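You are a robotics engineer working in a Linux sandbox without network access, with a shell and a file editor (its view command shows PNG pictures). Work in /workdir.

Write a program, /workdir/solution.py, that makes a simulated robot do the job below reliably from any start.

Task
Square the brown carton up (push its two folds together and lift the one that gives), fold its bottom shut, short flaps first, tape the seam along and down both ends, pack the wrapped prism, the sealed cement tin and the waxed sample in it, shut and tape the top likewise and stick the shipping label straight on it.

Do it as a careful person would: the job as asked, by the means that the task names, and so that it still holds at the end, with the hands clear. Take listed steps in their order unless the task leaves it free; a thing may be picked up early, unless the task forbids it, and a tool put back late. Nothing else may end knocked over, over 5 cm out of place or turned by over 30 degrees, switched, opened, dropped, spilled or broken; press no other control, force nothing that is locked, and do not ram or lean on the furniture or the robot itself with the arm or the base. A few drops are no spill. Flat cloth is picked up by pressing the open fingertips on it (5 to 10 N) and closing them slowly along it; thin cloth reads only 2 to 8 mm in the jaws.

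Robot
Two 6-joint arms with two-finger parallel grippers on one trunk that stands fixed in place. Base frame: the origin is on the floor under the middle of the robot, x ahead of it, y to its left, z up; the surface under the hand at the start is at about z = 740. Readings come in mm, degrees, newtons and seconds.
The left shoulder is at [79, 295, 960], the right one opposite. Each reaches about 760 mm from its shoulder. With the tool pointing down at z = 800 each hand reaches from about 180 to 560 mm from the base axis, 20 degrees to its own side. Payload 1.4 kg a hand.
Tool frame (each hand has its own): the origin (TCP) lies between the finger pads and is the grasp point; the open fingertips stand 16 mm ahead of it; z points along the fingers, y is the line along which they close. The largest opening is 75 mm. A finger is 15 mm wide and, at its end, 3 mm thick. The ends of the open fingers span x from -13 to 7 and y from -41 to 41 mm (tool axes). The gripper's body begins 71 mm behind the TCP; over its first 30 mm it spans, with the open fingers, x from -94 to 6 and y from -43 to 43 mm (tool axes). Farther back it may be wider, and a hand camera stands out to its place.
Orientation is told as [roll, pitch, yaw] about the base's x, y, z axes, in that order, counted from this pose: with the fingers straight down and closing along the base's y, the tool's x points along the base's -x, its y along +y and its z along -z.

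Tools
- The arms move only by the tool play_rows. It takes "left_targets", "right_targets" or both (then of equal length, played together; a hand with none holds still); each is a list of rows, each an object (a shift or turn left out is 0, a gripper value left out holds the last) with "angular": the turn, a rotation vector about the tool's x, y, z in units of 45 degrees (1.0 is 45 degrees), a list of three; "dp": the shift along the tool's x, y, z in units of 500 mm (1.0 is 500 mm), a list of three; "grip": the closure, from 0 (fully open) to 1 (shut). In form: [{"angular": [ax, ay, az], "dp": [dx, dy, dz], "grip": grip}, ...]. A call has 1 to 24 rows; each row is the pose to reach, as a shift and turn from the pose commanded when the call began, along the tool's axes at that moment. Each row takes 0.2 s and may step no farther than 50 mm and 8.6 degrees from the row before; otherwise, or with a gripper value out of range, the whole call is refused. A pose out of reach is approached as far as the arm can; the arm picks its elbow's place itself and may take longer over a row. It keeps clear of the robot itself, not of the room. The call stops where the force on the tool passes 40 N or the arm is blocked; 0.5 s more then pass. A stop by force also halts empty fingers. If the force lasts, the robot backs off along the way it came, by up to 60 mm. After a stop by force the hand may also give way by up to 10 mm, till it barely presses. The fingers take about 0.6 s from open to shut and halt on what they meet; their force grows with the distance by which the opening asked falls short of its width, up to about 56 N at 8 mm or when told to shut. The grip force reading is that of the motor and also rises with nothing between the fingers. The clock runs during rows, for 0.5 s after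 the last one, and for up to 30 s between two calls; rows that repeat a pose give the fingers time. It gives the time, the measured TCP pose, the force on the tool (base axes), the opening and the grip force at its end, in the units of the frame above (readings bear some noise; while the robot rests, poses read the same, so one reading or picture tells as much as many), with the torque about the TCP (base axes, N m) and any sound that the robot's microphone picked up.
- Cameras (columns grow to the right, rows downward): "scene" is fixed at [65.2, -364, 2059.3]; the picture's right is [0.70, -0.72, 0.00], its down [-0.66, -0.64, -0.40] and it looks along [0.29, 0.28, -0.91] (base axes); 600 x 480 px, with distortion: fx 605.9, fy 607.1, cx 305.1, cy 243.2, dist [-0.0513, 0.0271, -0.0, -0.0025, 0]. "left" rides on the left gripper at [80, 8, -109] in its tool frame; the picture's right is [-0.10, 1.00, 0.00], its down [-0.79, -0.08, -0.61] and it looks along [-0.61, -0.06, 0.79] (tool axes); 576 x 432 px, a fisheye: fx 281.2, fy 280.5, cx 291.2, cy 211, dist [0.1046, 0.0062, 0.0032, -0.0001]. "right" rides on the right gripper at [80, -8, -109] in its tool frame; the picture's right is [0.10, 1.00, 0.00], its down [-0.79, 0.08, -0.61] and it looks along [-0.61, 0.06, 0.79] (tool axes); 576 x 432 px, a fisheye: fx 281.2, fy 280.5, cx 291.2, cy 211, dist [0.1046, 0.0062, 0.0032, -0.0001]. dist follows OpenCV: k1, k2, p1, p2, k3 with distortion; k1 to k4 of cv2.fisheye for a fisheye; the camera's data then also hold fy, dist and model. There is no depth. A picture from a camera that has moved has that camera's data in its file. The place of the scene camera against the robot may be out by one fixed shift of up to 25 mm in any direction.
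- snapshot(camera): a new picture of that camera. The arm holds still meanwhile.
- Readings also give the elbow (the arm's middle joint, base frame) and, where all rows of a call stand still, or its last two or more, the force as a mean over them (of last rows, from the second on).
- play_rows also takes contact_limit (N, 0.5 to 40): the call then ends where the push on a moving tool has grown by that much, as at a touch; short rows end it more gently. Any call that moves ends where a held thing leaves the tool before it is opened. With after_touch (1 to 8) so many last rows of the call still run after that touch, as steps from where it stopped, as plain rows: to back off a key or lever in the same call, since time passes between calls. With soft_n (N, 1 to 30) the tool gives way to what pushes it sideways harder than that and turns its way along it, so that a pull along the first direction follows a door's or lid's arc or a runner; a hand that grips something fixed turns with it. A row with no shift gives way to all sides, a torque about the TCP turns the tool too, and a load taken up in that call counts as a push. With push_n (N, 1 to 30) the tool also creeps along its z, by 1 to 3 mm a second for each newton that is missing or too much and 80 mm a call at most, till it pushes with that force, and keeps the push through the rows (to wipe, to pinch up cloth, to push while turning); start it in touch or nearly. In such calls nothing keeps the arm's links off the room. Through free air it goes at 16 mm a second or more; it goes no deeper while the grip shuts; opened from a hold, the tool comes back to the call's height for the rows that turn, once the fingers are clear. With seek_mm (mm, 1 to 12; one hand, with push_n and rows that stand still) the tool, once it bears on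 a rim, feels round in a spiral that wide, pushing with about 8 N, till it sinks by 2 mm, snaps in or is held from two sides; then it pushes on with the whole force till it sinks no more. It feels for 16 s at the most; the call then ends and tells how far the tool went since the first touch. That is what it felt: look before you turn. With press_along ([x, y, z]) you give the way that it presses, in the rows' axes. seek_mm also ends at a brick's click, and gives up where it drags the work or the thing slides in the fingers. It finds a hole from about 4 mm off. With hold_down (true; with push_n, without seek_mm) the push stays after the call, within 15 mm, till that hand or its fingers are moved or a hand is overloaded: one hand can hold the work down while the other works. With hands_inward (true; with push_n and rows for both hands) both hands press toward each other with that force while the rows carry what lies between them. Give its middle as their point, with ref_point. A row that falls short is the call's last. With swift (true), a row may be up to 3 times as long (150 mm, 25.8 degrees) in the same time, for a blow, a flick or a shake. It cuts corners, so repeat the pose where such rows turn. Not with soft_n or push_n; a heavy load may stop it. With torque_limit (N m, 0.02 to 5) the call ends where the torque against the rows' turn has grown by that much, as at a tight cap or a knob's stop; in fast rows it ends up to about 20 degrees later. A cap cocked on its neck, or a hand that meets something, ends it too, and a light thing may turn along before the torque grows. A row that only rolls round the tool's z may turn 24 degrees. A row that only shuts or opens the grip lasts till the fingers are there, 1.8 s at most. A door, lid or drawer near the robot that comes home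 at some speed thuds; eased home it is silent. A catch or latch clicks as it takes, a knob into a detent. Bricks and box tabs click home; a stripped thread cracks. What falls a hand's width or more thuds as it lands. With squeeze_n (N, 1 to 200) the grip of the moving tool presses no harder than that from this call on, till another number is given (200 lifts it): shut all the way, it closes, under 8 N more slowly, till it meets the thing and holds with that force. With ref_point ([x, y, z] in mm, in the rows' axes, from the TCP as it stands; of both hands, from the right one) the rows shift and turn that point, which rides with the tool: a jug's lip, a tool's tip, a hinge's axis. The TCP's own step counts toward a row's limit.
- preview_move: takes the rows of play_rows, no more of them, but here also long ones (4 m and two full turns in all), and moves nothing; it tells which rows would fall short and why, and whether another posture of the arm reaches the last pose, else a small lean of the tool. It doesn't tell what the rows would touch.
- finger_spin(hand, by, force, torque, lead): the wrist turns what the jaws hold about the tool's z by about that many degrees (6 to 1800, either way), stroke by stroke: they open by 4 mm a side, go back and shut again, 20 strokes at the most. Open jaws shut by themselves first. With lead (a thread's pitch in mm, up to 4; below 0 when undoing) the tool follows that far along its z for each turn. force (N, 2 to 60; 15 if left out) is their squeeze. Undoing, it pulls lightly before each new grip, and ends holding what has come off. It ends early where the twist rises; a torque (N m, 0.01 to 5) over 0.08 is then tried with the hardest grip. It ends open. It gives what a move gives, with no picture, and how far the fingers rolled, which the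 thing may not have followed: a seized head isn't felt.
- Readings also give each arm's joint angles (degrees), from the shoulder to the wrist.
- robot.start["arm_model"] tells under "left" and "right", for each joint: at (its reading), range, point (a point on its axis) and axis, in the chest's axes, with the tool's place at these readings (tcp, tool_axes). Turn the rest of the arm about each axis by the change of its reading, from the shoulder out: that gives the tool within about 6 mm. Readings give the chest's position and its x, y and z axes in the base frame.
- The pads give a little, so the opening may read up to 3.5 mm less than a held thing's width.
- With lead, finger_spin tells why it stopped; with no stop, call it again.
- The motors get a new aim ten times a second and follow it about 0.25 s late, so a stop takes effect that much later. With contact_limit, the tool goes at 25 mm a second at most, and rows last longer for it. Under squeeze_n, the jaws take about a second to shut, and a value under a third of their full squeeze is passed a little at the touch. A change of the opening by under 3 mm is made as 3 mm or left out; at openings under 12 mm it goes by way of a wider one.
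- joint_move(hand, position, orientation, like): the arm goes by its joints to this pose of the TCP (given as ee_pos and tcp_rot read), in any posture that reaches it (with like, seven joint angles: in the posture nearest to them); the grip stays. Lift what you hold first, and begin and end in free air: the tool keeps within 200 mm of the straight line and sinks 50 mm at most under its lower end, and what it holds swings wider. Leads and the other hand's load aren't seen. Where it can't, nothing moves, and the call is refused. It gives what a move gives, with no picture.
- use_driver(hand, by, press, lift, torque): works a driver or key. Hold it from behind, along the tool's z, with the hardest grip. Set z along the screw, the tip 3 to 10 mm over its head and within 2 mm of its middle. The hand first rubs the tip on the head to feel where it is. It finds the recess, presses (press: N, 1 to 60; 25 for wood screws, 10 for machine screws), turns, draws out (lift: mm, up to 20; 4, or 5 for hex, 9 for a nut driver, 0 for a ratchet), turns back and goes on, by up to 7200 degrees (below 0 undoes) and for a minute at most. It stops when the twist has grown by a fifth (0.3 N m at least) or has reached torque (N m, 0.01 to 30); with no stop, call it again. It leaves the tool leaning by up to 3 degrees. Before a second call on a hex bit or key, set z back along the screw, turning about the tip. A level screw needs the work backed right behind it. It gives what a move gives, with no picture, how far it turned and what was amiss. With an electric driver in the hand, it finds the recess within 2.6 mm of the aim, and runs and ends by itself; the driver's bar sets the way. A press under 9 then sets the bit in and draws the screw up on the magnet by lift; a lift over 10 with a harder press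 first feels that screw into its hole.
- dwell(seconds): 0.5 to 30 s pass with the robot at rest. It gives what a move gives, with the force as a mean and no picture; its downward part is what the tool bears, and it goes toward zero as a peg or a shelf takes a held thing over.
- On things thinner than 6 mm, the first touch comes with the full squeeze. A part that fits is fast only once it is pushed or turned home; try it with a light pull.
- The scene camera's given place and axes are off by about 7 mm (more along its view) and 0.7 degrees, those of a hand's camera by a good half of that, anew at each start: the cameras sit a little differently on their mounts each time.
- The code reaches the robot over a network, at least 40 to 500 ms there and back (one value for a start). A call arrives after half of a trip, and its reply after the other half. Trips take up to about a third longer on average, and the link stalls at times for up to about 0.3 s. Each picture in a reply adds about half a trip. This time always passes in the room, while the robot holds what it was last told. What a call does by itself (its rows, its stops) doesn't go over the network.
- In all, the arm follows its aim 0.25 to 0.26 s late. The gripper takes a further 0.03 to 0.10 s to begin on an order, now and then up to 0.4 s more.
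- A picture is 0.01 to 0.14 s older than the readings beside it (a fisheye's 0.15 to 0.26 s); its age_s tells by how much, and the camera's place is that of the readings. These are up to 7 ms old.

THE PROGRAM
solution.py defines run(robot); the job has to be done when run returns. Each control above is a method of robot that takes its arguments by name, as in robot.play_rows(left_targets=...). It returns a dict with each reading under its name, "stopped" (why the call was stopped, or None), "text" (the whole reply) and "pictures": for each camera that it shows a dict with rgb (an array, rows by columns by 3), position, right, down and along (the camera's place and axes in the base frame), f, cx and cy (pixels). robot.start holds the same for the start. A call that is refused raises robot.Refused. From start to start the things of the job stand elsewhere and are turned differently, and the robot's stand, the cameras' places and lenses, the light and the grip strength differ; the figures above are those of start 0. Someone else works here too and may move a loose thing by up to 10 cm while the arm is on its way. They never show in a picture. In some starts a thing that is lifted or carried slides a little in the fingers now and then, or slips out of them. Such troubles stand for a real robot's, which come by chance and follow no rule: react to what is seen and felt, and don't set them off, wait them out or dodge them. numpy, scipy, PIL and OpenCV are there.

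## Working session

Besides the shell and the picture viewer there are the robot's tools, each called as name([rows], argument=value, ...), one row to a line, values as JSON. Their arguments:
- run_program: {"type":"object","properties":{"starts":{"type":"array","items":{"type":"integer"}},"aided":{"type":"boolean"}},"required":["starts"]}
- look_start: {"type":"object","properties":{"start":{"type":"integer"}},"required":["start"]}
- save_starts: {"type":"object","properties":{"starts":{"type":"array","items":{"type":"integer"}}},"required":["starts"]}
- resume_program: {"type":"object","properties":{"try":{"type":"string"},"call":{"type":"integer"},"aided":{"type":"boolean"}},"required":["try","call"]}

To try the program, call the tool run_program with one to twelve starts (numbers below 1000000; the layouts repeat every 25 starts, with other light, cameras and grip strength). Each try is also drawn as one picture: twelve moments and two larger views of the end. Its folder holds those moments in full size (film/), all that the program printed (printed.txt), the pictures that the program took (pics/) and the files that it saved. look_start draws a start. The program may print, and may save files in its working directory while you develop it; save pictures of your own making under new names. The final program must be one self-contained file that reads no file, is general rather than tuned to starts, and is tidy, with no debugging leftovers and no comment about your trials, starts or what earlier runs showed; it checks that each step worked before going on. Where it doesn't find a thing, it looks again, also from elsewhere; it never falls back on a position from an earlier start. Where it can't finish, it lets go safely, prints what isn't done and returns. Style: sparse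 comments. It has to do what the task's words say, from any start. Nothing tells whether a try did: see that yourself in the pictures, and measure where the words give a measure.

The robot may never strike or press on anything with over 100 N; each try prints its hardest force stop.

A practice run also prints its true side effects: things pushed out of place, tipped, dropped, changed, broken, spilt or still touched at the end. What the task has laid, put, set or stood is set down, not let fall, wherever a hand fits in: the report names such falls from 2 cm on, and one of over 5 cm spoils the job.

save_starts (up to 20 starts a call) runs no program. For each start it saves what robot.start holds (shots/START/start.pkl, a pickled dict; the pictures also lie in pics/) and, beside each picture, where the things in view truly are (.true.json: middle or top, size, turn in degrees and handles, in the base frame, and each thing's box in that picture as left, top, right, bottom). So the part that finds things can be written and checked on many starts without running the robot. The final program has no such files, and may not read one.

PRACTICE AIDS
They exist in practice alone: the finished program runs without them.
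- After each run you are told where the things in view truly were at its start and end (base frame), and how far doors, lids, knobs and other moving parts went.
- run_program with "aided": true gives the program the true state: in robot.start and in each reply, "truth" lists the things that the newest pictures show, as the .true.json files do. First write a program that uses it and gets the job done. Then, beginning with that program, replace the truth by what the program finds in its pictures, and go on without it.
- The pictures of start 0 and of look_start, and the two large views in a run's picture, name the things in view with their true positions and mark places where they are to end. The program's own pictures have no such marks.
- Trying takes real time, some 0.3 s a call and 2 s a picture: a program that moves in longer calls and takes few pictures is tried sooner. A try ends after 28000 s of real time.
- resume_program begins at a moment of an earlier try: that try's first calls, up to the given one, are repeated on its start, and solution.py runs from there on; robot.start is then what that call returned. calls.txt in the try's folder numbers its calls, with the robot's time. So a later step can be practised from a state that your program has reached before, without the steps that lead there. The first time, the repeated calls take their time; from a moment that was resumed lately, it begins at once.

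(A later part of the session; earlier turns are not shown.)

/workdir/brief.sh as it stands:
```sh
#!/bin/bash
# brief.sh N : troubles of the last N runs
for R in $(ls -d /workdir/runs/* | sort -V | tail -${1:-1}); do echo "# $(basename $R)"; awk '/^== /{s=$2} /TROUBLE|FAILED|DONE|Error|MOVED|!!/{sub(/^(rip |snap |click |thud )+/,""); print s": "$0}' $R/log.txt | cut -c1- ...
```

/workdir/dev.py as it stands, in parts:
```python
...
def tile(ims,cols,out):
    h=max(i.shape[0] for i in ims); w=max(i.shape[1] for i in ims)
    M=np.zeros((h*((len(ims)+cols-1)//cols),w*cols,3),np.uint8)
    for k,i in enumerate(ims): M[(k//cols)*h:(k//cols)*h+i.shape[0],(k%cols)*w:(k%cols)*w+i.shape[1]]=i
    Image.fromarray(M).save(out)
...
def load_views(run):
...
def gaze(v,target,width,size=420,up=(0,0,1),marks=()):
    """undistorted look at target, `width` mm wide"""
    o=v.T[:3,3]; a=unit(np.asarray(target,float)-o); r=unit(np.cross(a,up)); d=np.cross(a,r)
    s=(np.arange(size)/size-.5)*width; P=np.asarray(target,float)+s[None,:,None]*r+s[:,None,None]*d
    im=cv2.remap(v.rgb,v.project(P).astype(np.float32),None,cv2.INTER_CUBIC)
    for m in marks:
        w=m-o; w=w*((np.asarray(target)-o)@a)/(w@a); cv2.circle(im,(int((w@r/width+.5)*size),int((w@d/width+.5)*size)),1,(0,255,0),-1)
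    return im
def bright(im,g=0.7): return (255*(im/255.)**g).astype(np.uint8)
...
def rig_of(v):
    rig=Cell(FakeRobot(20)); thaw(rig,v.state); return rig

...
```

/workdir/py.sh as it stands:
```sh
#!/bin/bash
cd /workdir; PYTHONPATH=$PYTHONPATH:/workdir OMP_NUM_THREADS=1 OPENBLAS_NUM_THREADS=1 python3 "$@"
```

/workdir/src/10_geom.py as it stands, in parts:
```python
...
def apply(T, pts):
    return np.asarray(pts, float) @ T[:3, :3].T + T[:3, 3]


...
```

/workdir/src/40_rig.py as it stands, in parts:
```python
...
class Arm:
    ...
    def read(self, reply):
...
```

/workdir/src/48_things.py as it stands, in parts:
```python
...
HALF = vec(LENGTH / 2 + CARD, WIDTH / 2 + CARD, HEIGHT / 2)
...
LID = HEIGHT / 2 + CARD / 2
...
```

```bash
cd /workdir && ./brief.sh 4; cat src/70_tape.py; for r in 11 13 17; do grep -n -E "tail|on feeder|snap" runs/111_start$r/log.txt | cut -c1-200; done
```

```text
# 111_start4
7: TROUBLE 323 the wrapped prism is not where it was ['pack', 'take', 'sight']
8: !! 372 ['stopped in row 7 (left hand): the held thing left the tool; the commanded pose is now the measured one']
8: TROUBLE 372 stopped in row 7 (left hand): the held thing left the tool; the commanded pose is now the measured one ['pack', 'go']
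8: TROUBLE 409 the sealed cement tin does not go down into the carton ['pack']
9:     if not attempt(rig,step): log('FAILED',name); attempt(rig,let_go); break
# 111_start11
12: TROUBLE 586 the tape has not taken on the second end ['tape', 'run_seam']
14: DONE #712 t1356
# 111_start13
5: TROUBLE 251 the tape has not taken on the second end ['tape', 'run_seam']
5: TROUBLE 312 the tape has not taken on the second end ['tape', 'run_seam']
5: TROUBLE 371 the tape has not taken on the second end ['tape', 'run_seam']
14: DONE #721 t1505
# 111_start17
5: TROUBLE 237 the tape gun has slipped in the fingers ['tape', 'run_seam', 'check_hold']
5: !! 242 ['stopped in row 23 (right hand): the held thing left the tool; the commanded pose is now the measured one']
5: TROUBLE 242 stopped in row 23 (right hand): the held thing left the tool; the commanded pose is now the measured one ['let_go', 'withdraw', 'bring_over', 'travel']
14: DONE #612 t1173


ROLLER, ROLLER_RADIUS = vec(236, -35, 0), 12.0
END, FIRST, CUT = HALF[0] + ROLLER_RADIUS, -56.0, -44.0
GUN_TILTS = (0, 8, 15, 22)
STATIONS = [(-END - 30, FIRST, 92), (-END, FIRST, 92), (-END, 12, 92), (-55, 12, 85), (15, 12, 63), (85, 12, 42),
            (END, 10, 36), (END, CUT, 36), (END, CUT, 60), (END + 25, CUT, 60)]


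def on_top(x):
    return x, 12, np.interp(x, (-92, -42, 90), (90, 83, 42))


class Stroke:
    """The gun's way over the seam. A step is the roller's x and z, the gun's slope, and its push along x and z."""

    def __init__(self, rig, B, grasp):
        self.rig, self.arm, self.grasp = rig, rig.arm["right"], grasp
        self.S = B @ pose((0, 0, LID), rz(180))
        self.step = vec(-END - 30, FIRST, 92, 0, 0)
        self.brink = next((x for x in range(40, 90, 5) if rig.inland(apply(self.S, (x, 0, 0))) < 20), 90)

    def gun(self, x, z, slope):
        R = np.column_stack([(-cosd(slope), 0, -sind(slope)), (-sind(slope), 0, cosd(slope)), (0, 1, 0)])
        return self.S @ place((x, 0, z), R, ROLLER)

    def hand(self, x, z, slope):
        return self.gun(x, z, slope) @ self.grasp

    def wrench(self, step):
        force = self.S[:3, 0] * step[3] + UP * step[4]
        return np.r_[force, np.cross(apply(self.gun(*step[:3]), ROLLER) - self.hand(*step[:3])[:3, 3], force) / 1000]

    def roller(self):
        return apply(inv(self.S) @ self.arm.now @ inv(self.grasp), ROLLER)

    def learn(self, off):
        """Takes note that the roller truly lies so far from where it is reckoned."""
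        self.grasp = pose(-(self.grasp @ inv(self.arm.now) @ self.S)[:3, :3] @ off) @ self.grasp

    def check_hold(self):
        """Sees by the hub of the roll how the gun has slid or sagged in the fingers, and allows for that."""
        def slid(x):
            return turned(pose(x[:3]), ry(x[3]), arm.grasp[:3, 3])

        arm, view = self.arm, self.rig.look("right")
        view.hide(NOTHING)
        x, _, agreed = fit_outline(lambda x: placed({"red": Gun.looks["red"][1:]}, arm.now @ inv(arm.grasp) @ slid(x)),
                                   vec(5, 3, 2, 5), [view], (18, 10, 6, 3, 2))
        log("   hold", x, round(agreed, 2))  # dev
        require(agreed > 0.4 and abs(x[3]) < 20, "the tape gun has slipped in the fingers")
        upright, self.grasp = pose(ROLLER - apply(slid(x), ROLLER)) @ self.grasp, inv(slid(x)) @ self.grasp
        if min(arm.solve(self.hand(*key))[1] for key in STATIONS) < 2:
            self.grasp = upright
        arm.hold(arm.held, inv(slid(x)) @ arm.grasp)

    def go(self, *keys, mm=7.0, rest=1):
        """Gives the number of times that the tape was heard coming off the roll."""
        steps, rips = [], self.rig.heard.count("rip")
        for key in map(np.array, keys):
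            d = key - self.step
            steps += list(np.linspace(self.step, key, 1 + max(1, math.ceil(max(norm(d[:2]) / mm, abs(d[2]) / 3, norm(d[3:]) / 2))))[1:])
            self.step = key
        self.rig.run({"right": [self.hand(*s[:3]) for s in steps]}, push={"right": [self.wrench(s) for s in steps]}, rest=rest)
        log("   gun", ints(self.step), "at", ints(self.roller()), "F", ints(self.arm.force @ self.S[:3, :3]))  # dev
        behind, above = self.roller()[::2] - self.step[:2]
        require(abs(above) < 25 and abs(behind) < (80 if self.step[0] > 110 else 30), "the tape gun has been held up")
        return self.rig.heard.count("rip") - rips

    def bulk(self, *keys):
        return [Balls(np.vstack([self.arm.bulk(self.arm.solve(self.hand(*key))[0], Gun.width).balls, moved(self.gun(*key), Gun.balls)]))
                for key in keys]


def stroke_for(rig, B, things):
    """The best tilt of the hand on the gun for taping the carton there."""
    strokes = [(abs(tilt - 8) / 8, Stroke(rig, B, Gun.grasp(tilt))) for tilt in GUN_TILTS]
    tight = min(room(moved(strokes[0][1].gun(*key), Gun.balls), things) for key in STATIONS)
    options = [(cost + max(0, 30 - tight) / 2 + (90 - s.brink) / 5, [s.hand(*key) for key in STATIONS], s.grasp)
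               for cost, s in strokes if tight > 8]
    return choose(rig, "right", options, things + [carton_body(B, top=LID)], Gun.width)


def steadying(rig, stroke, things):
    """Where the left hand can wait for the gun to pass, and then hold the carton down."""
    S, left, dice = stroke.S, rig.arm["left"], rig.dice()
    passing = stroke.bulk(*map(on_top, (-55, -10, 35)))
    ending = stroke.bulk(on_top(stroke.brink - 3), (END, CUT, 36), (END + 20, CUT, 60))
    body = [Box(S, (-HALF[0], -HALF[1], -200), (HALF[0], HALF[1], 0))]

    def options():
        for _ in range(150):
            R = leaning(dice, unit(S[:3, 1] * 0.4 - UP), 30)
            x, y = dice.uniform((max(-55, stroke.brink - 110), -60), (stroke.brink - 60, -25))
            T = tip_on(apply(S, (x, y, 0)), R, -UP)
            wait = shifted(T, UP * 25 + S[:3, 1] * (-105 - y))
            q, spare = left.solve(wait)
            if spare > 2 and rig.inland(apply(S, (x, y, 0))) > 20 and room(left.balls(q, 0), passing) > 20:
                yield 10 * (1 + R[2, 2]) - x / 15 - y / 8, [wait, (T, body)], (wait, T)
    return choose(rig, "left", options(), things + ending, 0, clear=30, least=12)


def taping_cost(rig, B, things):
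    """With the bottom, that takes in steadying the light carton and turning it over afterwards."""
    things = rig.things(rig.carton, rig.gun, *rig.items)
    cost, grasp = stroke_for(rig, B, things)
    bottom = [lambda: steadying(rig, Stroke(rig, B, grasp), things)[0] / 2, lambda: tipping_cost(rig, B, things) / 2]
    return total_of(lambda: cost, lambda: pin_for(rig, B, things)[0], *bottom * (rig.carton.lower == OPEN))


def turn_gun(rig, goal):
    """Slides the gun on the table."""
    grasp = hold_for(rig, "right", rig.gun, Gun.grasps(), rig.gun.T, goal)[1]
    require(grasp is not None, "the tape gun is out of reach")
    take(rig, "right", rig.gun, grasp)
    set_down(rig, "right", goal)
    rig.find(rig.gun, [rig.look("scene"), rig.look("right")])


def ready_gun(rig, grasp):
    """Turns the gun till the wrist can take it as the taping needs."""
    gun = rig.gun

    def cost(T):
        return hold_for(rig, "right", gun, [(0, grasp)], T, turned(T, rz(-5), T[:3, 3]))[0]

    for patience in (12, 30):
        if cost(gun.T) > patience:
            there, goal = find_place(gun, [(*gun.T[:2, 3], heading(gun.T) + 30)], (25, 25, 12), lambda T: footing(rig, gun, T),
                                     lambda T: total_of(lambda: 2 * cost(T), lambda: hold_for(rig, "right", gun, Gun.grasps(), gun.T, T)[0]))
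            log("gun", where(gun.T), round(min(999, cost(gun.T))), "to", goal is not None and where(goal), round(min(there, 999)))  # dev
            if goal is not None and cost(goal) + 6 < cost(gun.T):
                turn_gun(rig, goal)
    require(hold_for(rig, "right", gun, [(0, grasp)], gun.T)[0] < math.inf, "the tape gun cannot be taken")


def return_gun(rig):
    gun = rig.gun

    def astray():
        return norm(apply(gun.T, gun.middle) - apply(gun.home, gun.middle)) > 22 or not close(gun, gun.home, 35, 15)

    if astray():
        turn_gun(rig, gun.home)
    require(not astray(), "the tape gun is not back in its place")


def tape(rig):
    """Shuts the long flaps and runs the gun up one end, along the seam and down the other end."""
    carton, right = rig.carton, rig.arm["right"]
    position(rig, taping_cost, taping_place(carton), dragging if carton.upper == SHUT else carrying, 70)
    B, things = carton.T, rig.things(carton, rig.gun)
    grasp, pin = stroke_for(rig, B, things)[1], pin_for(rig, B, things)[1]
    require(grasp is not None and pin, "the seam is out of reach")
    steady = steadying(rig, Stroke(rig, B, grasp), things)[1] if carton.lower == OPEN else None
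    ready_gun(rig, grasp)
    take(rig, "right", rig.gun, grasp)
    rig.go("right", shifted(right.goal, UP * 90), mm=12)
    pin_flaps(rig, pin)
    run_seam(rig, Stroke(rig, B, right.grasp), things + [carton_body(B, top=LID)], steady)
    bring_over(rig, "right", rig.gun.T)
    set_down(rig, "right", rig.gun.T)
    require(taped(carton, rig.review()[:1], [(x, 0, LID) for x in range(-100, 101, 5)]), "there is no tape on the seam")
    tail = [(-HALF[0], 0, LID - down) for down in range(8, 44, 4)]
    views = rig.peek("left", apply(carton.T, tail[-1]), apply(carton.T, (-270, 0, 190)))
    taped(carton, views, [(-HALF[0], 0, LID - down) for down in range(5, 100, 10)], 1)  # dev
    require(taped(carton, views, tail), "the tape does not reach down the second end")
    rig.park()


def taping_place(carton):
    return [(450, -100, -30) if carton.lower == OPEN else (480, -170, -60)]


def run_seam(rig, stroke, things, steady):
    left = rig.arm["left"]
    rig.travel("right", stroke.hand(*stroke.step[:3]), things, speed=0.7)
    stroke.check_hold()
    stroke.go((-END, FIRST, 92, 0, 0), (-END, FIRST, 92, 6, 0), rest=3)
    stroke.learn(vec(-END - stroke.roller()[0], 0, 0))
    rips = stroke.go((-END, FIRST, 92, 6, 0), (-END, -8, 92, 6, 1), (-END, 2, 92, 3, 1), (-END + 3, 18, 91, 0.5, 0), (-98, 19, 90, 0.5, 0), mm=5)
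    require(rips, "the tape has not taken on the first end")
    stroke.go((-95, 12, 90, 0.5, 0), (-92, 12, 90, 0.5, -4), (-85, 12, 89, 0.5, -7), (-42, 12, 83, 0.5, -7))
    rig.carton.fold(SHUT)
    trace(rig, "on")  # dev
    rig.run({"left": [left.aim] * 3}, push={"left": [-UP * 12, -UP * 6, UP * 0]})
    rig.go("left", shifted(left.goal, UP * 25 + stroke.S[:3, 0] * 20))
    rig.travel("left", steady[0] if steady else rig.parks["left"], things, opening=0 if steady else 75)
    stroke.check_hold()
    if steady:
        stroke.go((*on_top(stroke.brink), 0.5, -7))
        rig.go("left", shifted(steady[1], UP * 20))
        rig.go("left", steady[1], mm=7)
        rig.run({"left": [steady[1]] * 4}, push={"left": [-UP * force for force in (4, 8, 13, 18)]})
    stroke.go((*on_top(90), 0.5, -7))
    stroke.check_hold()
    stroke.learn(UP * (9.5 - stroke.roller()[2]))
    trace(rig, "held")  # dev
    give = 3 if steady else 12
    stroke.go((106, 12, 38, 0.5, -6), (114, 13, 36, 0, 0), (END, 10, 36, 0, 0), (END + 2, -18, 36, 0, -1), mm=5)
    stroke.go((END, -20, 36, -5, -1))
    more = stroke.go((END - give / 2, CUT + 6, 36, -6, -1), (END - give, CUT, 36, -6, -1), mm=3)
    stroke.go((END - give, CUT, 60, -4.5, -1))
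    stroke.go((END - give, CUT, 60, 0, 0), (END + 25, CUT, 60, 0, 0))
    trace(rig, f"cut {rips} {more}")  # dev
    if steady:
        rig.run({"left": [steady[1]] * 3}, push={"left": [-UP * 12, -UP * 6, UP * 0]})
        rig.go("left", shifted(steady[1], UP * 20), steady[0])
        rig.park("left")
    require(more, "the tape has not taken on the second end")


def taped(carton, views, line, show=0):
    """Whether a line shows tape, which is warmer in colour than the card beside it, wherever it is in view."""
    bare = 0
    for view in views:
        px = view.project(apply(carton.T, np.array(line)[:, None] + np.outer((0, -8, 8, -60, -52, 52, 60), (0, 1, 0))))
        warmth = view.sample(px, tones(view)[..., 0])[view.sample(px, view.clear).min(1) > 0.9]
        if show: log("   tail", ints(10 * (warmth[:, :3].max(1) - np.median(warmth[:, 3:], 1))))  # dev
        bare += (np.abs(warmth[:, :3].T - np.median(warmth[:, 3:], 1)).max(0) < 0.09).sum()
    return bare < 4
74:snap    gun 122 -44 60 -4 -1 at 117 8 -49 F 4 2 -5
77:   tail 8 7 7 0 0 0 0
148:snap, rip, rip    gun -98 19 90 0 0 at -97 -1 17 F -2 -3 -5
158:snap    gun 114 -44 60 -4 -1 at 96 9 -46 F 5 -1 -4
176:snap, rip, rip    gun -98 19 90 0 0 at -95 2 14 F -3 -3 -4
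186:snap    gun 114 -44 60 -4 -1 at 92 11 -46 F 3 -2 -4
189:   tail 4 4 4 4 3 5 5 5 4 6
197:   on feeder 0.0
199:   on feeder 0.0
65:rip, snap    gun 122 -44 60 -4 -1 at 118 4 -46 F 5 1 -5
95:snap, rip, snap    gun 122 -44 60 -4 -1 at 119 3 -47 F 5 0 -4
125:snap, rip, snap    gun 122 -44 60 -4 -1 at 118 3 -48 F 4 0 -5
155:snap    gun 122 -44 60 -4 -1 at 118 3 -48 F 6 0 -5
158:   tail 6 6 6 5 0 0 0 0
228:snap    gun 114 -44 60 -4 -1 at 89 9 -47 F 5 -2 -4
231:   tail 6 6 6 4 5 5 5 5 7
239:   on feeder 0.0
241:   on feeder 0.02
88:snap    gun 122 -44 60 -4 -1 at 121 0 -42 F 8 2 -3
91:   tail 5 5 5 0 0 0 0
151:snap, rip, rip    gun -98 19 90 0 0 at -94 -2 19 F -1 -4 -4
161:snap    gun 114 -44 60 -4 -1 at 90 12 -48 F 5 -2 -5
164:   tail 6 6 6 6 6 6 6 5 5 8
172:   on feeder 0.0
174:   on feeder 0.0
```

```bash
cd /workdir && sed -n 52,66p runs/111_start13/log.txt | cut -c1-120; echo ...;  sed -n 214,250p runs/111_start13/log.txt | cut -c1-120; for r in runs/10[89]* runs/110*; do echo $r $(grep -h "tail" $r/log.txt | tr '\n' '|'); done; ls runs/111_start13/pics | wc -l; cat exp/lib.py
```

```text
   hold [-1.1  0.8 -0.1  0.3] 0.86
   gun -126 -56 92 6 0 at -125 1 -60 F -10 -1 -4
rip, rip    gun -98 19 90 0 0 at -93 1 16 F -5 -1 -3
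rip, rip    gun -42 12 83 0 -7 at -37 5 5 F -3 -1 3
   on #231 th 90 off 2 0 0 rot 0 0 -1 90 90 90 90/0 0 0 -
   hold [-0.2  0.1 -0.1  0.5] 0.86
rip, rip, rip, rip    gun 90 12 42 0 -7 at 96 1 6 F -1 -1 3
   gun 90 12 42 0 -7 at 96 1 6 F -1 0 3
   hold [-0.   0.1 -0.   0.3] 0.86
   held #242 th 90 off 2 0 0 rot 0 0 -1 90 90 90 90/- 0 1 -
   gun 128 -18 36 0 -1 at 127 4 -23 F 0 0 -2
   gun 126 -20 36 -5 -1 at 117 10 -23 F 2 0 -2
   gun 122 -44 36 -6 -1 at 116 10 -47 F 6 1 -2
rip, snap    gun 122 -44 60 -4 -1 at 118 4 -46 F 5 1 -5
   gun 150 -44 60 0 0 at 149 -2 -44 F 0 -2 -4
...
   follow 0 0 -6 [-1.6 -0.4  3.7]
   pin 0 -6 #631 th 90 off 1 2 0 rot 0 0 0 - 90 - -/90 90 90 90
   hold [-0.3  0.3 -0.2  1.3] 0.86
rip    gun -126 -56 92 6 0 at -122 -7 -53 F -7 -3 -5
rip    gun -98 19 90 0 0 at -92 0 14 F -1 -2 -5
rip, rip    gun -42 12 83 0 -7 at -45 6 5 F -1 3 2
   on #638 th 90 off 1 2 0 rot 0 0 0 - 90 - -/90 90 90 90
   hold [-0.2  0.3 -0.1  0.5] 0.86
rip, rip, rip, rip    gun 90 12 42 0 -7 at 92 -1 8 F -3 2 2
   hold [-0.2  0.4 -0.   0.2] 0.86
   held #645 th 90 off 1 2 0 rot 0 0 0 - 90 - -/90 90 90 90
   gun 128 -18 36 0 -1 at 128 -2 -21 F 0 -1 -2
   gun 126 -20 36 -5 -1 at 116 4 -22 F 5 -1 -3
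rip    gun 114 -44 36 -6 -1 at 86 10 -40 F 5 -1 -4
snap    gun 114 -44 60 -4 -1 at 89 9 -47 F 5 -2 -4
   gun 150 -44 60 0 0 at 151 -1 -42 F -3 2 -4
   cut 1 1 #651 th 90 off 33 1 0 rot 0 0 3 - 90 - -/90 90 90 90
   tail 6 6 6 4 5 5 5 5 7
== 13 putting the tape gun back #665 t1406 cpu93 th 90 - - - -/- - - -
    own 668 tape gun 0.82 (532 -454 69) err 0 -1 0 0
   took tape gun 21.8
== 14 sticking the label on #676 t1422 cpu93 th 90 - - - -/90 90 90 90
position label_cost (527 -116 -74) here 6
label left [0. 1. 0.] 1.0 14
   opening 0.2
   on feeder 0.0
   laid #693 th 90 off 2 1 0 rot 0 0 0 90 - - -/90 90 90 90
   on feeder 0.02
   label 0.93 0 26 52 1 true ?
DONE #721 t1505
runs/108_start0 tail 8 7 7 7 7 7 0 0 0 0| tail 5 5 4 4 5 5 5 4 4 8| tail 2 2 2 2 2 2 5 5 4 5|
runs/108_start1
runs/108_start5 tail 6 5 6 6 0 0 0 0| tail 6 0 0 2 3 5 5 1 0 0| tail 6 5 5 5 6 5 0 0 0 0| tail 2 1 1 1 2 2 3 2 0| tail 6 6 0 0 0 0| tail 4 4 5 5 5 5 0 0 0|
runs/108_start6 tail 4 3 0 0 0 0| tail 2 2 1 2 2 2 0 0 0 0| tail 4 4 4 0 0 0 0| tail 2 2 2 2 2 2 0 0 0 0|
runs/109_start11
runs/109_start15 tail 5 5 4 0 0 0 0| tail 2 2 2 2 2 1 0 0 0 0| tail 6 6 6 6 6 6 6 5 5 9| tail 2 3 3 3 3 5 5 3 3 3|
runs/109_start7 tail 5 5 5 0 0| tail 3 1 1 1 1 3 2 0 0 0| tail 6 6 6 0 0 0 0| tail 1 -1 -1 0 0 2 2 1 0 0| tail 5 6 5 5 1 6 6 5 5| tail 3 2 3 2 3 4 5 6 5 6|
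runs/109_start8 tail 8 7 7 7 7 7 1 0 0 0| tail 0 0 0 0 0 0 0 0 0| tail 7 7 2 0 0 0| tail 5 5 5 5 1 5 5 5 5 5| tail 4 3 3 3 3 4 5 6 5 6|
runs/110_start11
runs/110_start13
runs/110_start17 tail 6 5 5 5 5 5 0 0 0 0|
runs/110_start4
486
LOG=open('log.txt','w')
DEV={'n':0,'truth':{},'now':{},'clock':0,'views':[]}
def log(*a):
    print(*a,file=LOG); LOG.flush()
def dev_reply(rig,name,reply):
    DEV['n']+=1; DEV['clock']=reply.get('clock',DEV['clock']); DEV['last']=reply
    if name=='snapshot': DEV['now']={t['name']:t for t in reply.get('truth',[]) or []}; DEV['truth'].update(DEV['now'])
    else: DEV['truth']={}
def dev_view(rig,view):
    DEV['views'].append({**{k:x for k,x in vars(view).items() if k!='rgb'},'shares':{},'clear':(view.clear*255).astype(np.uint8),'n':DEV['n'],'truth':DEV['now'],'step':DEV['step'],'state':freeze(rig)})
def dev_reach(arm,path):
    sp=[(arm.solve(p)[1],k) for k,p in enumerate(path) if np.ndim(p)==2]
    if sp and min(sp)[0]<-1: log('!! spare',arm.hand,round(min(sp)[0],1),ints(arm.solve(path[min(sp)[1]])[0]))
def dev_moved(rig,hands,r):
    extra=[l for l in r['text'].split('\n') if l and not l.startswith(('stops so','hardest press','left_','right_','clock','chest','left joints','right joints'))]
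    if all(l.startswith('heard') for l in extra): print(*[l[7:] for l in extra],end=' '*len(extra),file=LOG)
    else: log('!!',DEV['n'],[l[:130] for l in extra])
def dev_found(rig,thing,score,T,note=''):
    P=true_pose(thing,DEV['truth']); o=off(thing,T,P)
    if note or score<.55 or (o!='?' and max(abs(int(x)) for x in o.split())>5): log('   ',note or 'saw',DEV['n'],thing.name,f'{score:.2f}',T is not None and where(T),'err',o)
def trace(rig,name=''):
    if DEV['aided']: rig.look('scene')
    B,th=truth_box(DEV['now']); P=true_pose(rig.carton,DEV['now'])
    log('  ',name,f"#{DEV['n']}",*([] if P is None else[f'th {th:.0f} off',ints((inv(rig.carton.T)@P)[:3,3]),'rot',ints(rotlog((inv(rig.carton.T)@P)[:3,:3])),flaps(DEV['now'])]))
def dev_trouble(rig,t):
    if isinstance(t,rig.robot.Refused): DEV['n']+=1
    log('TROUBLE',DEV['n'],t,[f.name for f in traceback.extract_tb(t.__traceback__)][1:-1])
def run(robot):
    rig=Cell(robot); first=0; DEV['aided']='truth' in robot.start; DEV['step']=0
    if 'SAVED' in globals():
        x=thaw(rig,zlib.decompress(base64.b64decode(SAVED))); first,DEV['n']=x['k'],x['n']
        if 'left_ee_pos' in robot.start:
            for a in rig.arm.values(): a.read(robot.start)
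    try:
        if 'main' in globals(): main(rig)
        else:
          for k,(name,step) in list(enumerate(STEPS))[first:]:
            open(f'mark{k}.pkl','wb').write(freeze(rig,k=k,n=DEV['n'])); DEV['step']=k
            log(f"== {k} {name} #{DEV['n']} t{DEV['clock']:.0f} cpu{time.process_time():.0f}",*([f"th {truth_box(DEV['truth'])[1]:.0f}",flaps(DEV['truth'])] if k>2 and DEV['aided'] else []))
            if k>LAST: break
            if not attempt(rig,step): log('FAILED',name); attempt(rig,let_go); break
          else: log('DONE',f"#{DEV['n']} t{DEV['clock']:.0f}")
    except Exception: log(traceback.format_exc()[-900:])
    open('views.z','wb').write(zlib.compress(pickle.dumps(DEV['views']),1))
```

```bash
cd /workdir && cat dev.py; cat src/72_pack.py src/80_job.py
```

```text
import pickle,json,glob,os,sys,time
DEV={}
def log(*a): print(*a)
def dev_reply(*a): pass
dev_view=dev_reach=dev_moved=dev_found=trace=dev_reply
for _f in sorted(glob.glob('/workdir/src/[1-8]*.py')): exec(compile(open(_f).read(),_f,'exec'))
exec(open('/workdir/exp/common.py').read())
from PIL import Image
np.set_printoptions(precision=1,suppress=True,linewidth=200)
def load_view(png):
    d=json.load(open(png[:-4]+'.json')); d['rgb']=np.array(Image.open(png).convert('RGB')); return View(d)
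def start_truth(s):
    T={}
    for c in ['scene','left','right']:
        for t in json.load(open(f'/workdir/shots/{s}/pics/000_{c}.true.json'))['things']: T[t['name']]=t
    return T
def tile(ims,cols,out):
    h=max(i.shape[0] for i in ims); w=max(i.shape[1] for i in ims)
    M=np.zeros((h*((len(ims)+cols-1)//cols),w*cols,3),np.uint8)
    for k,i in enumerate(ims): M[(k//cols)*h:(k//cols)*h+i.shape[0],(k%cols)*w:(k%cols)*w+i.shape[1]]=i
    Image.fromarray(M).save(out)
class FakeRobot:
    Refused=RuntimeError
    def __init__(s,n): s.start=pickle.load(open(f'/workdir/shots/{n}/start.pkl','rb'))
def load_views(run):
    out=[]
    if os.path.exists(f'/workdir/runs/{run}/views.z'):
        D=pickle.loads(zlib.decompress(open(f'/workdir/runs/{run}/views.z','rb').read())); F=sorted((f for f in glob.glob(f'/workdir/runs/{run}/pics/*.png')),key=lambda f:int(os.path.basename(f).split('_')[0]))[-len(D):]
        for d,f in zip(D,F):
            v=Lazy.__new__(Lazy); v.__dict__.update(d); v.file=f; v.clear=v.clear.astype(np.float32)/255; assert v.camera in f; out.append(v)
        return out
    for d in pickle.load(open(f'/workdir/runs/{run}/views.pkl','rb')):
        v=View.__new__(View); v.__dict__.update(d); out.append(v)
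    return out
def gaze(v,target,width,size=420,up=(0,0,1),marks=()):
    """undistorted look at target, `width` mm wide"""
    o=v.T[:3,3]; a=unit(np.asarray(target,float)-o); r=unit(np.cross(a,up)); d=np.cross(a,r)
    s=(np.arange(size)/size-.5)*width; P=np.asarray(target,float)+s[None,:,None]*r+s[:,None,None]*d
    im=cv2.remap(v.rgb,v.project(P).astype(np.float32),None,cv2.INTER_CUBIC)
    for m in marks:
        w=m-o; w=w*((np.asarray(target)-o)@a)/(w@a); cv2.circle(im,(int((w@r/width+.5)*size),int((w@d/width+.5)*size)),1,(0,255,0),-1)
    return im
def bright(im,g=0.7): return (255*(im/255.)**g).astype(np.uint8)
def last_run(): return sorted(os.listdir('/workdir/runs'),key=lambda r:int(r.split('_')[0]))[-1]
def prep(V,rig=None,tints=None):
    """gives old stored views their masks and tints"""
    rig=rig or Rig(FakeRobot(20))
    for v in V:
        v.shares={}
        if not hasattr(v,'clear'):
            T=v.T; B={h:a.bulk(v.joints[h],v.openings[h]).balls for h,a in rig.arm.items()}
            if v.camera!='scene': B[v.camera]=moved(T@inv(rig.arm[v.camera].at(v.joints[v.camera])@v.mount),B[v.camera])
            v.hide(np.vstack(list(B.values())))
    tints=tints or {c:table_tone([v for v in V if v.camera==c][:6]) for c in {v.camera for v in V}}
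    for v in V: v.tints=tints
    return V
def draw(v,looks,reach=5,im=None,k=2):
    im=cv2.resize(v.rgb,None,fx=k,fy=k) if im is None else im
    for c,S in looks.items():
        w,n=silhouette(S,v.T[:3,3],8)
        if not len(w): continue
        p=w@np.vstack(S); sh,good,out=edges(v,c,p,n,reach)
        for q,s,g in zip(v.project(p),sh,good): cv2.circle(im,tuple(int(x) for x in np.clip((q+.5)*k,-9,9999)),1,(0,255,0) if g else (255,0,0) if s else (0,0,255),-1)
    return im
class Lazy(View):
    def rgb(s): return np.array(Image.open(s.file).convert('RGB'))
def rig_of(v):
    rig=Cell(FakeRobot(20)); thaw(rig,v.state); return rig

def state(n,k=None):
    rig=Cell(FakeRobot(20)); thaw(rig,open(f'/workdir/lay/{n}.pkl' if k is None else f'/tmp/st_{n}_{k}.pkl' if isinstance(n,int) else f'/workdir/runs/{n}/mark{k}.pkl','rb').read()); return rig
def plan_view(rig,title='',S=3.5):
    im=np.full((int(800/S),int(1400/S),3),255,np.uint8); P=lambda p:np.array([(650-p[...,1])/S,(900-p[...,0])/S]).T.astype(np.int32)
    for x in range(200,900,100): cv2.line(im,P(vec(x,650)),P(vec(x,-750)),(215,215,215) if x!=500 else (150,150,150))
    for y in range(-700,700,100): cv2.line(im,P(vec(100,y)),P(vec(900,y)),(215,215,215) if y else (150,150,150))
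    cv2.polylines(im,[P(rig.table[:,0])],True,(0,0,255))
    for t in rig.loose():
        for b in t.boxes: cv2.polylines(im,[cv2.convexHull(P(apply(t.T,block(*b))))],True,(200,0,0))
    cv2.putText(im,str(title),(2,14),0,.5,(0,0,0)); return im
def grid(f,xs,ys,hs):
    print('    ',*[f'{y:7d}' for y in ys])
    for x in xs:
        print(f'{x:4d}',*[(lambda c,h:f'{min(c,999):3.0f}/{h:<3d}'[:7] if c<1e9 else '   .   ')(*min((f(x,y,h),abs(h)) for h in hs)) for y in ys])


FLOOR = -LID + 2 * CARD + 0.5


@functools.lru_cache(maxsize=None)
def stowages(hand, item, tin_end):
    """Ways (cost, tilt, hand's pose, item's pose) to set the prism by the far wall, the tin at one end and the sample beside it."""
    tool, dice, found = hand_balls(hand, item.width + 5), np.random.default_rng(0), []
    near = [Box(pose(side * (HALF - CARD + 200)), (-200, -200, -200), (200, 200, RIM)) for side in SIDES]
    near += [Box(pose(), (-110, 28, -60), (110, 75, FLOOR + 40)), Box(pose(), (tin_end * 35, -75, -60), (tin_end * 110, 75, FLOOR + 40))][:item.slot]
    side, leans = (-1, [-9, -4, 3]) if item.slot else (1, [20])
    for tilt, lean, end in itertools.product(item.tilts, leans, (1, -1)):
        def cost(v):
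            x, y, yaw = v
            T = pose((end * x, side * y, FLOOR + item.width / 2 * abs(sind(lean)) + 20 * cosd(lean)), rz(yaw) @ rx(side * lean) @ rz(90 - 90 * end))
            P, rest = T @ item.grasp(tilt), pose((end * x, side * (y + lean / 3), FLOOR + 20), rz(yaw))
            tight = min(room(moved(P, tool), near), room(moved(T, item.balls), near) - 2, tin_end * end * x - 52 if item.slot == 1 else 99)
            return max(0, 10 - tight) ** 2 / 3, tilt, P, rest

        x = np.interp(tilt, (-35, -20, 0, 15, 25), (-60, -38, -6, 18, 45))
        found.append(search(dice, cost, (x, 18 + lean, 0), (8, 4, 6), 150) if item.slot else search(dice, cost, (x, 41, 0), (6, 0, 2), 20))
    return [way for way in found if way[0] < 25]


def way_in(B, P):
    """The hand's poses from above the carton down to P."""
    entry = shifted(P, vec(0, -0.8 * apply(P, (0, 0, -45))[1], 0))
    return [B @ T for T in (shifted(entry, UP * 195), shifted(entry, UP * 75), shifted(P, UP * 50), P)]


def stow_for(rig, hand, item, B, things, picks):
    """The best way into the carton; picks gives the cost of taking the item at each tilt."""
    arm, near, options = rig.arm[hand], flap_plates(B, 1), []
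    for cost, tilt, P, rest in stowages(hand, item, rig.tin_end):
        tight = room(arm_balls(hand, ik(hand, B @ P)[0]), near)
        options.append((cost + picks.get(tilt, 0) + max(0, 12 - tight) ** 2 / 4, way_in(B, P), (tilt, P, rest)))
    return choose(rig, hand, [option for option in options if option[0] < 200], things, item.width)


def packing_cost(rig, B, things):
    hand, around, waiting = rig.packer, things + rig.carton.body(B), [item for item in rig.items if not item.packed]
    return total_of(lambda: sum(stow_for(rig, hand, item, B, things, {})[0] for item in waiting),
                    lambda: sum(min(8, hold_for(rig, hand, item, item.grasps(item.tilts, [0]), item.T, things=around)[0]) for item in waiting))


def pack_for(rig, item, T, spare=()):
    """The best way for an item from the pose T into the carton, if need be once those to spare have been moved."""
    def plan(hand):
        picks = {tilt: hold_for(rig, hand, item, item.grasps([tilt], [0]), T, things=rig.things(item, *spare)) for tilt in item.tilts}
        cost, way = stow_for(rig, hand, item, rig.carton.T, rig.things(rig.carton, item), {tilt: pick[0] for tilt, pick in picks.items()})
        return cost, way and (hand, picks[way[0]][1], *way[1:])

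    return cheapest(map(plan, HANDS))


def lay_ready(rig, item):
    """Where an item cannot be taken in a way that fits into the carton, lays it where it can."""
    here, others = pack_for(rig, item, item.T)[0], [other for other in rig.items if other is not item]
    if here > 40:
        there, goal = item_place(rig, item, lambda T: pack_for(rig, item, T, others)[0], others)
        log("   ready", item.name, round(min(here, 999)), goal is not None and where(goal), round(min(there, 999)))  # dev
        if there + 10 < here:
            make_room(rig, [rig.carton.T], Balls(moved(goal, item.balls + (0, 0, 0, 30))), but=item)
            if there + 10 < pack_for(rig, item, item.T)[0]:
                shift_item(rig, item, goal)


def pack(rig):
    """Packs the next item."""
    carton, item = rig.carton, next(item for item in rig.items if not item.packed)
    if carton.T[2, 2] < 0.9 or pack_for(rig, item, item.T)[0] > 40:
        position(rig, packing_cost, [PACKING_PLACE[rig.packer]], carrying, 50)
    lay_ready(rig, item)
    cost, way = pack_for(rig, item, item.T)
    if not way:
        rig.packer = rig.other(rig.packer).hand
    require(way, f"no way to pack the {item.name}")
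    hand, grasp, P, rest = way
    log("pack", item.name, hand, round(cost), ints(rest[:2, 3]))  # dev
    arm, way = rig.arm[hand], way_in(carton.T, P)
    take(rig, hand, item, grasp)
    rig.go(hand, from_above(arm.goal)[0], mm=12)
    rig.travel(hand, way[0], rig.things(), speed=0.7)
    rig.watch()
    rig.trim(hand)
    rig.go(hand, way[1], way[2], mm=15)
    rig.go(hand, way[3], mm=7, rest=2)
    trace(rig, f"down {ints((arm.now - arm.goal)[:3, 3])}")  # dev
    require((arm.now - arm.goal)[2, 3] < 16, f"the {item.name} does not go down into the carton")
    arm.hold(None)
    item.loose = True
    rig.grip(hand, item.width + 9)
    rig.go(hand, way[3] @ pose((0, 0, -25)), shifted(way[3] @ pose((0, 0, -25)), UP * 175), mm=12)
    rig.look_inside(item, [rig.look(hand)])
    dev_found(rig, item, 1, carton.T @ rest, "in")  # dev
    require(item.packed, f"the {item.name} is not in the carton")
    rig.review()


STEPS = [("measuring the arms", Cell.calibrate), ("finding the things", Cell.survey), ("squaring the carton", square),
         ("folding the short bottom flaps", fold_short), ("folding the long bottom flaps", fold_long), ("taping the bottom", tape),
         ("turning the carton over", tip_over), ("packing the prism", pack), ("packing the tin", pack),
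         ("packing the sample", pack), ("folding the short top flaps", fold_short), ("folding the long top flaps", fold_long),
         ("taping the top", tape), ("putting the tape gun back", return_gun), ("sticking the label on", label)]


def withdraw(rig, hand):
    """Takes a hand out of the work; what it carries goes back on the table."""
    arm = rig.arm[hand]
    thing = arm.held
    if thing and (arm.grasp is None or abs(arm.opening - thing.width) > 0.7 * thing.width):
        thing.loose = True
        arm.hold(None)
    if not arm.held:
        rig.grip(hand, min(75, arm.opening + 14))
    way = [arm.goal @ pose((0, 0, 0 if arm.held else -35))]
    while len(way) < 12 and room(arm.balls(arm.solve(way[-1])[0]), rig.things()) < 15 and arm.solve(shifted(way[-1], UP * 20))[1] > 0:
        way.append(shifted(way[-1], UP * 20))
    if room(arm.balls(), rig.things()) < 15:
        rig.go(hand, *way, mm=12)
    rig.resync(hand)
    if arm.held and thing is not rig.label:
        bring_over(rig, hand, thing.T)
        set_down(rig, hand, thing.T)


def let_go(rig):
    for h in HANDS:
        rig.resync(h)
    rig.run({h: [arm.q] for h, arm in rig.arm.items()})
    for h in HANDS:
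        withdraw(rig, h)
    rig.park()


def attempt(rig, step):
    """Does a step, and after a setback looks at everything anew and tries again."""
    for again in range(6):
        try:
            if again:
                let_go(rig)
                if rig.gun.home is not None:
                    rig.survey()
            step(rig)
            return True
        except (Trouble, rig.robot.Refused) as trouble:
            print("setback:", trouble)
            dev_trouble(rig, trouble)  # dev
            rig.setbacks += 1
    return False


def run(robot):
    rig = Cell(robot)
    for k, (_, step) in enumerate(STEPS):
        if not attempt(rig, step):
            attempt(rig, let_go)
            print("not done:", ", ".join(name for name, _ in STEPS[k:]))
            return
    print("done")
```

```bash
cd /workdir && for r in 108_start0 109_start7 109_start8 109_start15 110_start17; do echo "# $r"; grep -E "snap|tail|^== (5|12) " runs/$r/log.txt | cut -c1-90 | sed 's/  */ /g'; done
```

```text
# 108_start0
== 5 taping the bottom #221 t490 cpu79 th 90 87 87 45 42/0 1 1 -
snap gun 122 -60 60 -4 -1 at 119 -5 -54 F 7 1 -3
 tail 8 7 7 7 7 7 0 0 0 0
== 12 taping the top #525 t1112 cpu125 th 90 - - 90 -/87 87 45 44
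snap, rip, rip gun -98 19 90 0 0 at -92 3 15 F -3 -2 -4
rip, snap, rip gun 114 -60 36 -6 -1 at 87 22 -62 F 3 0 -2
snap gun 114 -60 60 -4 -1 at 92 4 -57 F 5 -2 -4
 tail 5 5 4 4 5 5 5 4 4 8
 tail 2 2 2 2 2 2 5 5 4 5
# 109_start7
== 5 taping the bottom #191 t389 cpu46 th 89 87 87 45 45/0 - 1 -
snap gun 122 -60 60 -4 -1 at 117 -3 -54 F 5 2 -4
 tail 5 5 5 0 0
 tail 3 1 1 1 1 3 2 0 0 0
snap gun 122 -60 60 -4 -1 at 116 -4 -54 F 6 -1 -4
 tail 6 6 6 0 0 0 0
 tail 1 -1 -1 0 0 2 2 1 0 0
== 12 taping the top #503 t1040 cpu78 th 90 - - 90 90/87 87 45 44
snap, rip, rip gun -98 19 90 0 0 at -97 -3 21 F -2 -2 -4
rip, snap, rip gun 114 -60 36 -6 -1 at 88 14 -60 F 1 0 -2
snap gun 114 -60 60 -4 -1 at 91 6 -57 F 3 -1 -5
 tail 5 6 5 5 1 6 6 5 5
 tail 3 2 3 2 3 4 5 6 5 6
# 109_start8
== 5 taping the bottom #222 t489 cpu64 th 89 87 87 44 42/- - 0 -
snap gun 122 -40 60 -4 -1 at 132 0 -46 F 6 2 -6
 tail 8 7 7 7 7 7 1 0 0 0
 tail 0 0 0 0 0 0 0 0 0
snap gun 122 -40 60 -4 -1 at 119 4 -43 F 5 1 -6
 tail 7 7 2 0 0 0
== 12 taping the top #576 t1236 cpu109 th 90 - - - -/87 87 44 44
snap, rip, rip gun -98 19 90 0 0 at -93 1 14 F -3 -3 -4
snap, rip gun 114 -60 36 -6 -1 at 90 14 -61 F 3 0 -3
snap gun 114 -60 60 -4 -1 at 94 5 -56 F 4 -2 -4
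 tail 5 5 5 5 1 5 5 5 5 5
 tail 4 3 3 3 3 4 5 6 5 6
# 109_start15
== 5 taping the bottom #359 t854 cpu120 th 89 87 87 45 43/0 1 0 -
snap gun 122 -60 60 -4 -1 at 120 -4 -56 F 5 0 -5
 tail 5 5 4 0 0 0 0
 tail 2 2 2 2 2 1 0 0 0 0
== 12 taping the top #607 t1456 cpu149 th 89 - - 90 -/87 87 46 45
snap, rip, rip gun -98 19 90 0 0 at -91 1 14 F -2 -3 -4
rip, snap, rip gun 114 -60 36 -6 -1 at 87 20 -60 F 3 0 -2
snap gun 114 -60 60 -4 -1 at 92 6 -58 F 4 -2 -5
 tail 6 6 6 6 6 6 6 5 5 9
 tail 2 3 3 3 3 5 5 3 3 3
# 110_start17
== 5 taping the bottom #197 t397 cpu59 th 90 86 87 44 41/0 1 0 -
snap, rip gun 128 -18 36 0 -1 at 128 3 -23 F 0 0 -2
snap gun 122 -44 60 -4 -1 at 126 -3 -42 F 7 0 -6
snap gun 122 -44 60 -4 -1 at 128 -5 -42 F 7 0 -4
 tail 6 5 5 5 5 5 0 0 0 0
== 12 taping the top #541 t1063 cpu105 th 90 - 90 90 -/86 86 45 44
```

```bash
cd /workdir && cat > /tmp/a.py <<'E'
exec(open('/workdir/dev.py').read())
ims=[]
for run in ['108_start0','110_start17','111_start11','111_start13','111_start17']:
    V=load_views(run)
    for st in (5,12):
        L=[v for v in V if v.step==st and v.camera=='left']
        if not L: continue
        v=L[-1]; rig=rig_of(v); B=rig.carton.T
        ims.append(bright(gaze(v,apply(B,(-HALF[0],0,0)),170,300,marks=[apply(B,(-HALF[0],40,LID-d)) for d in range(0,101,10)])))
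tile(ims,5,'/workdir/v/a.png')
E
./py.sh /tmp/a.py
```

```text
(no output)
```

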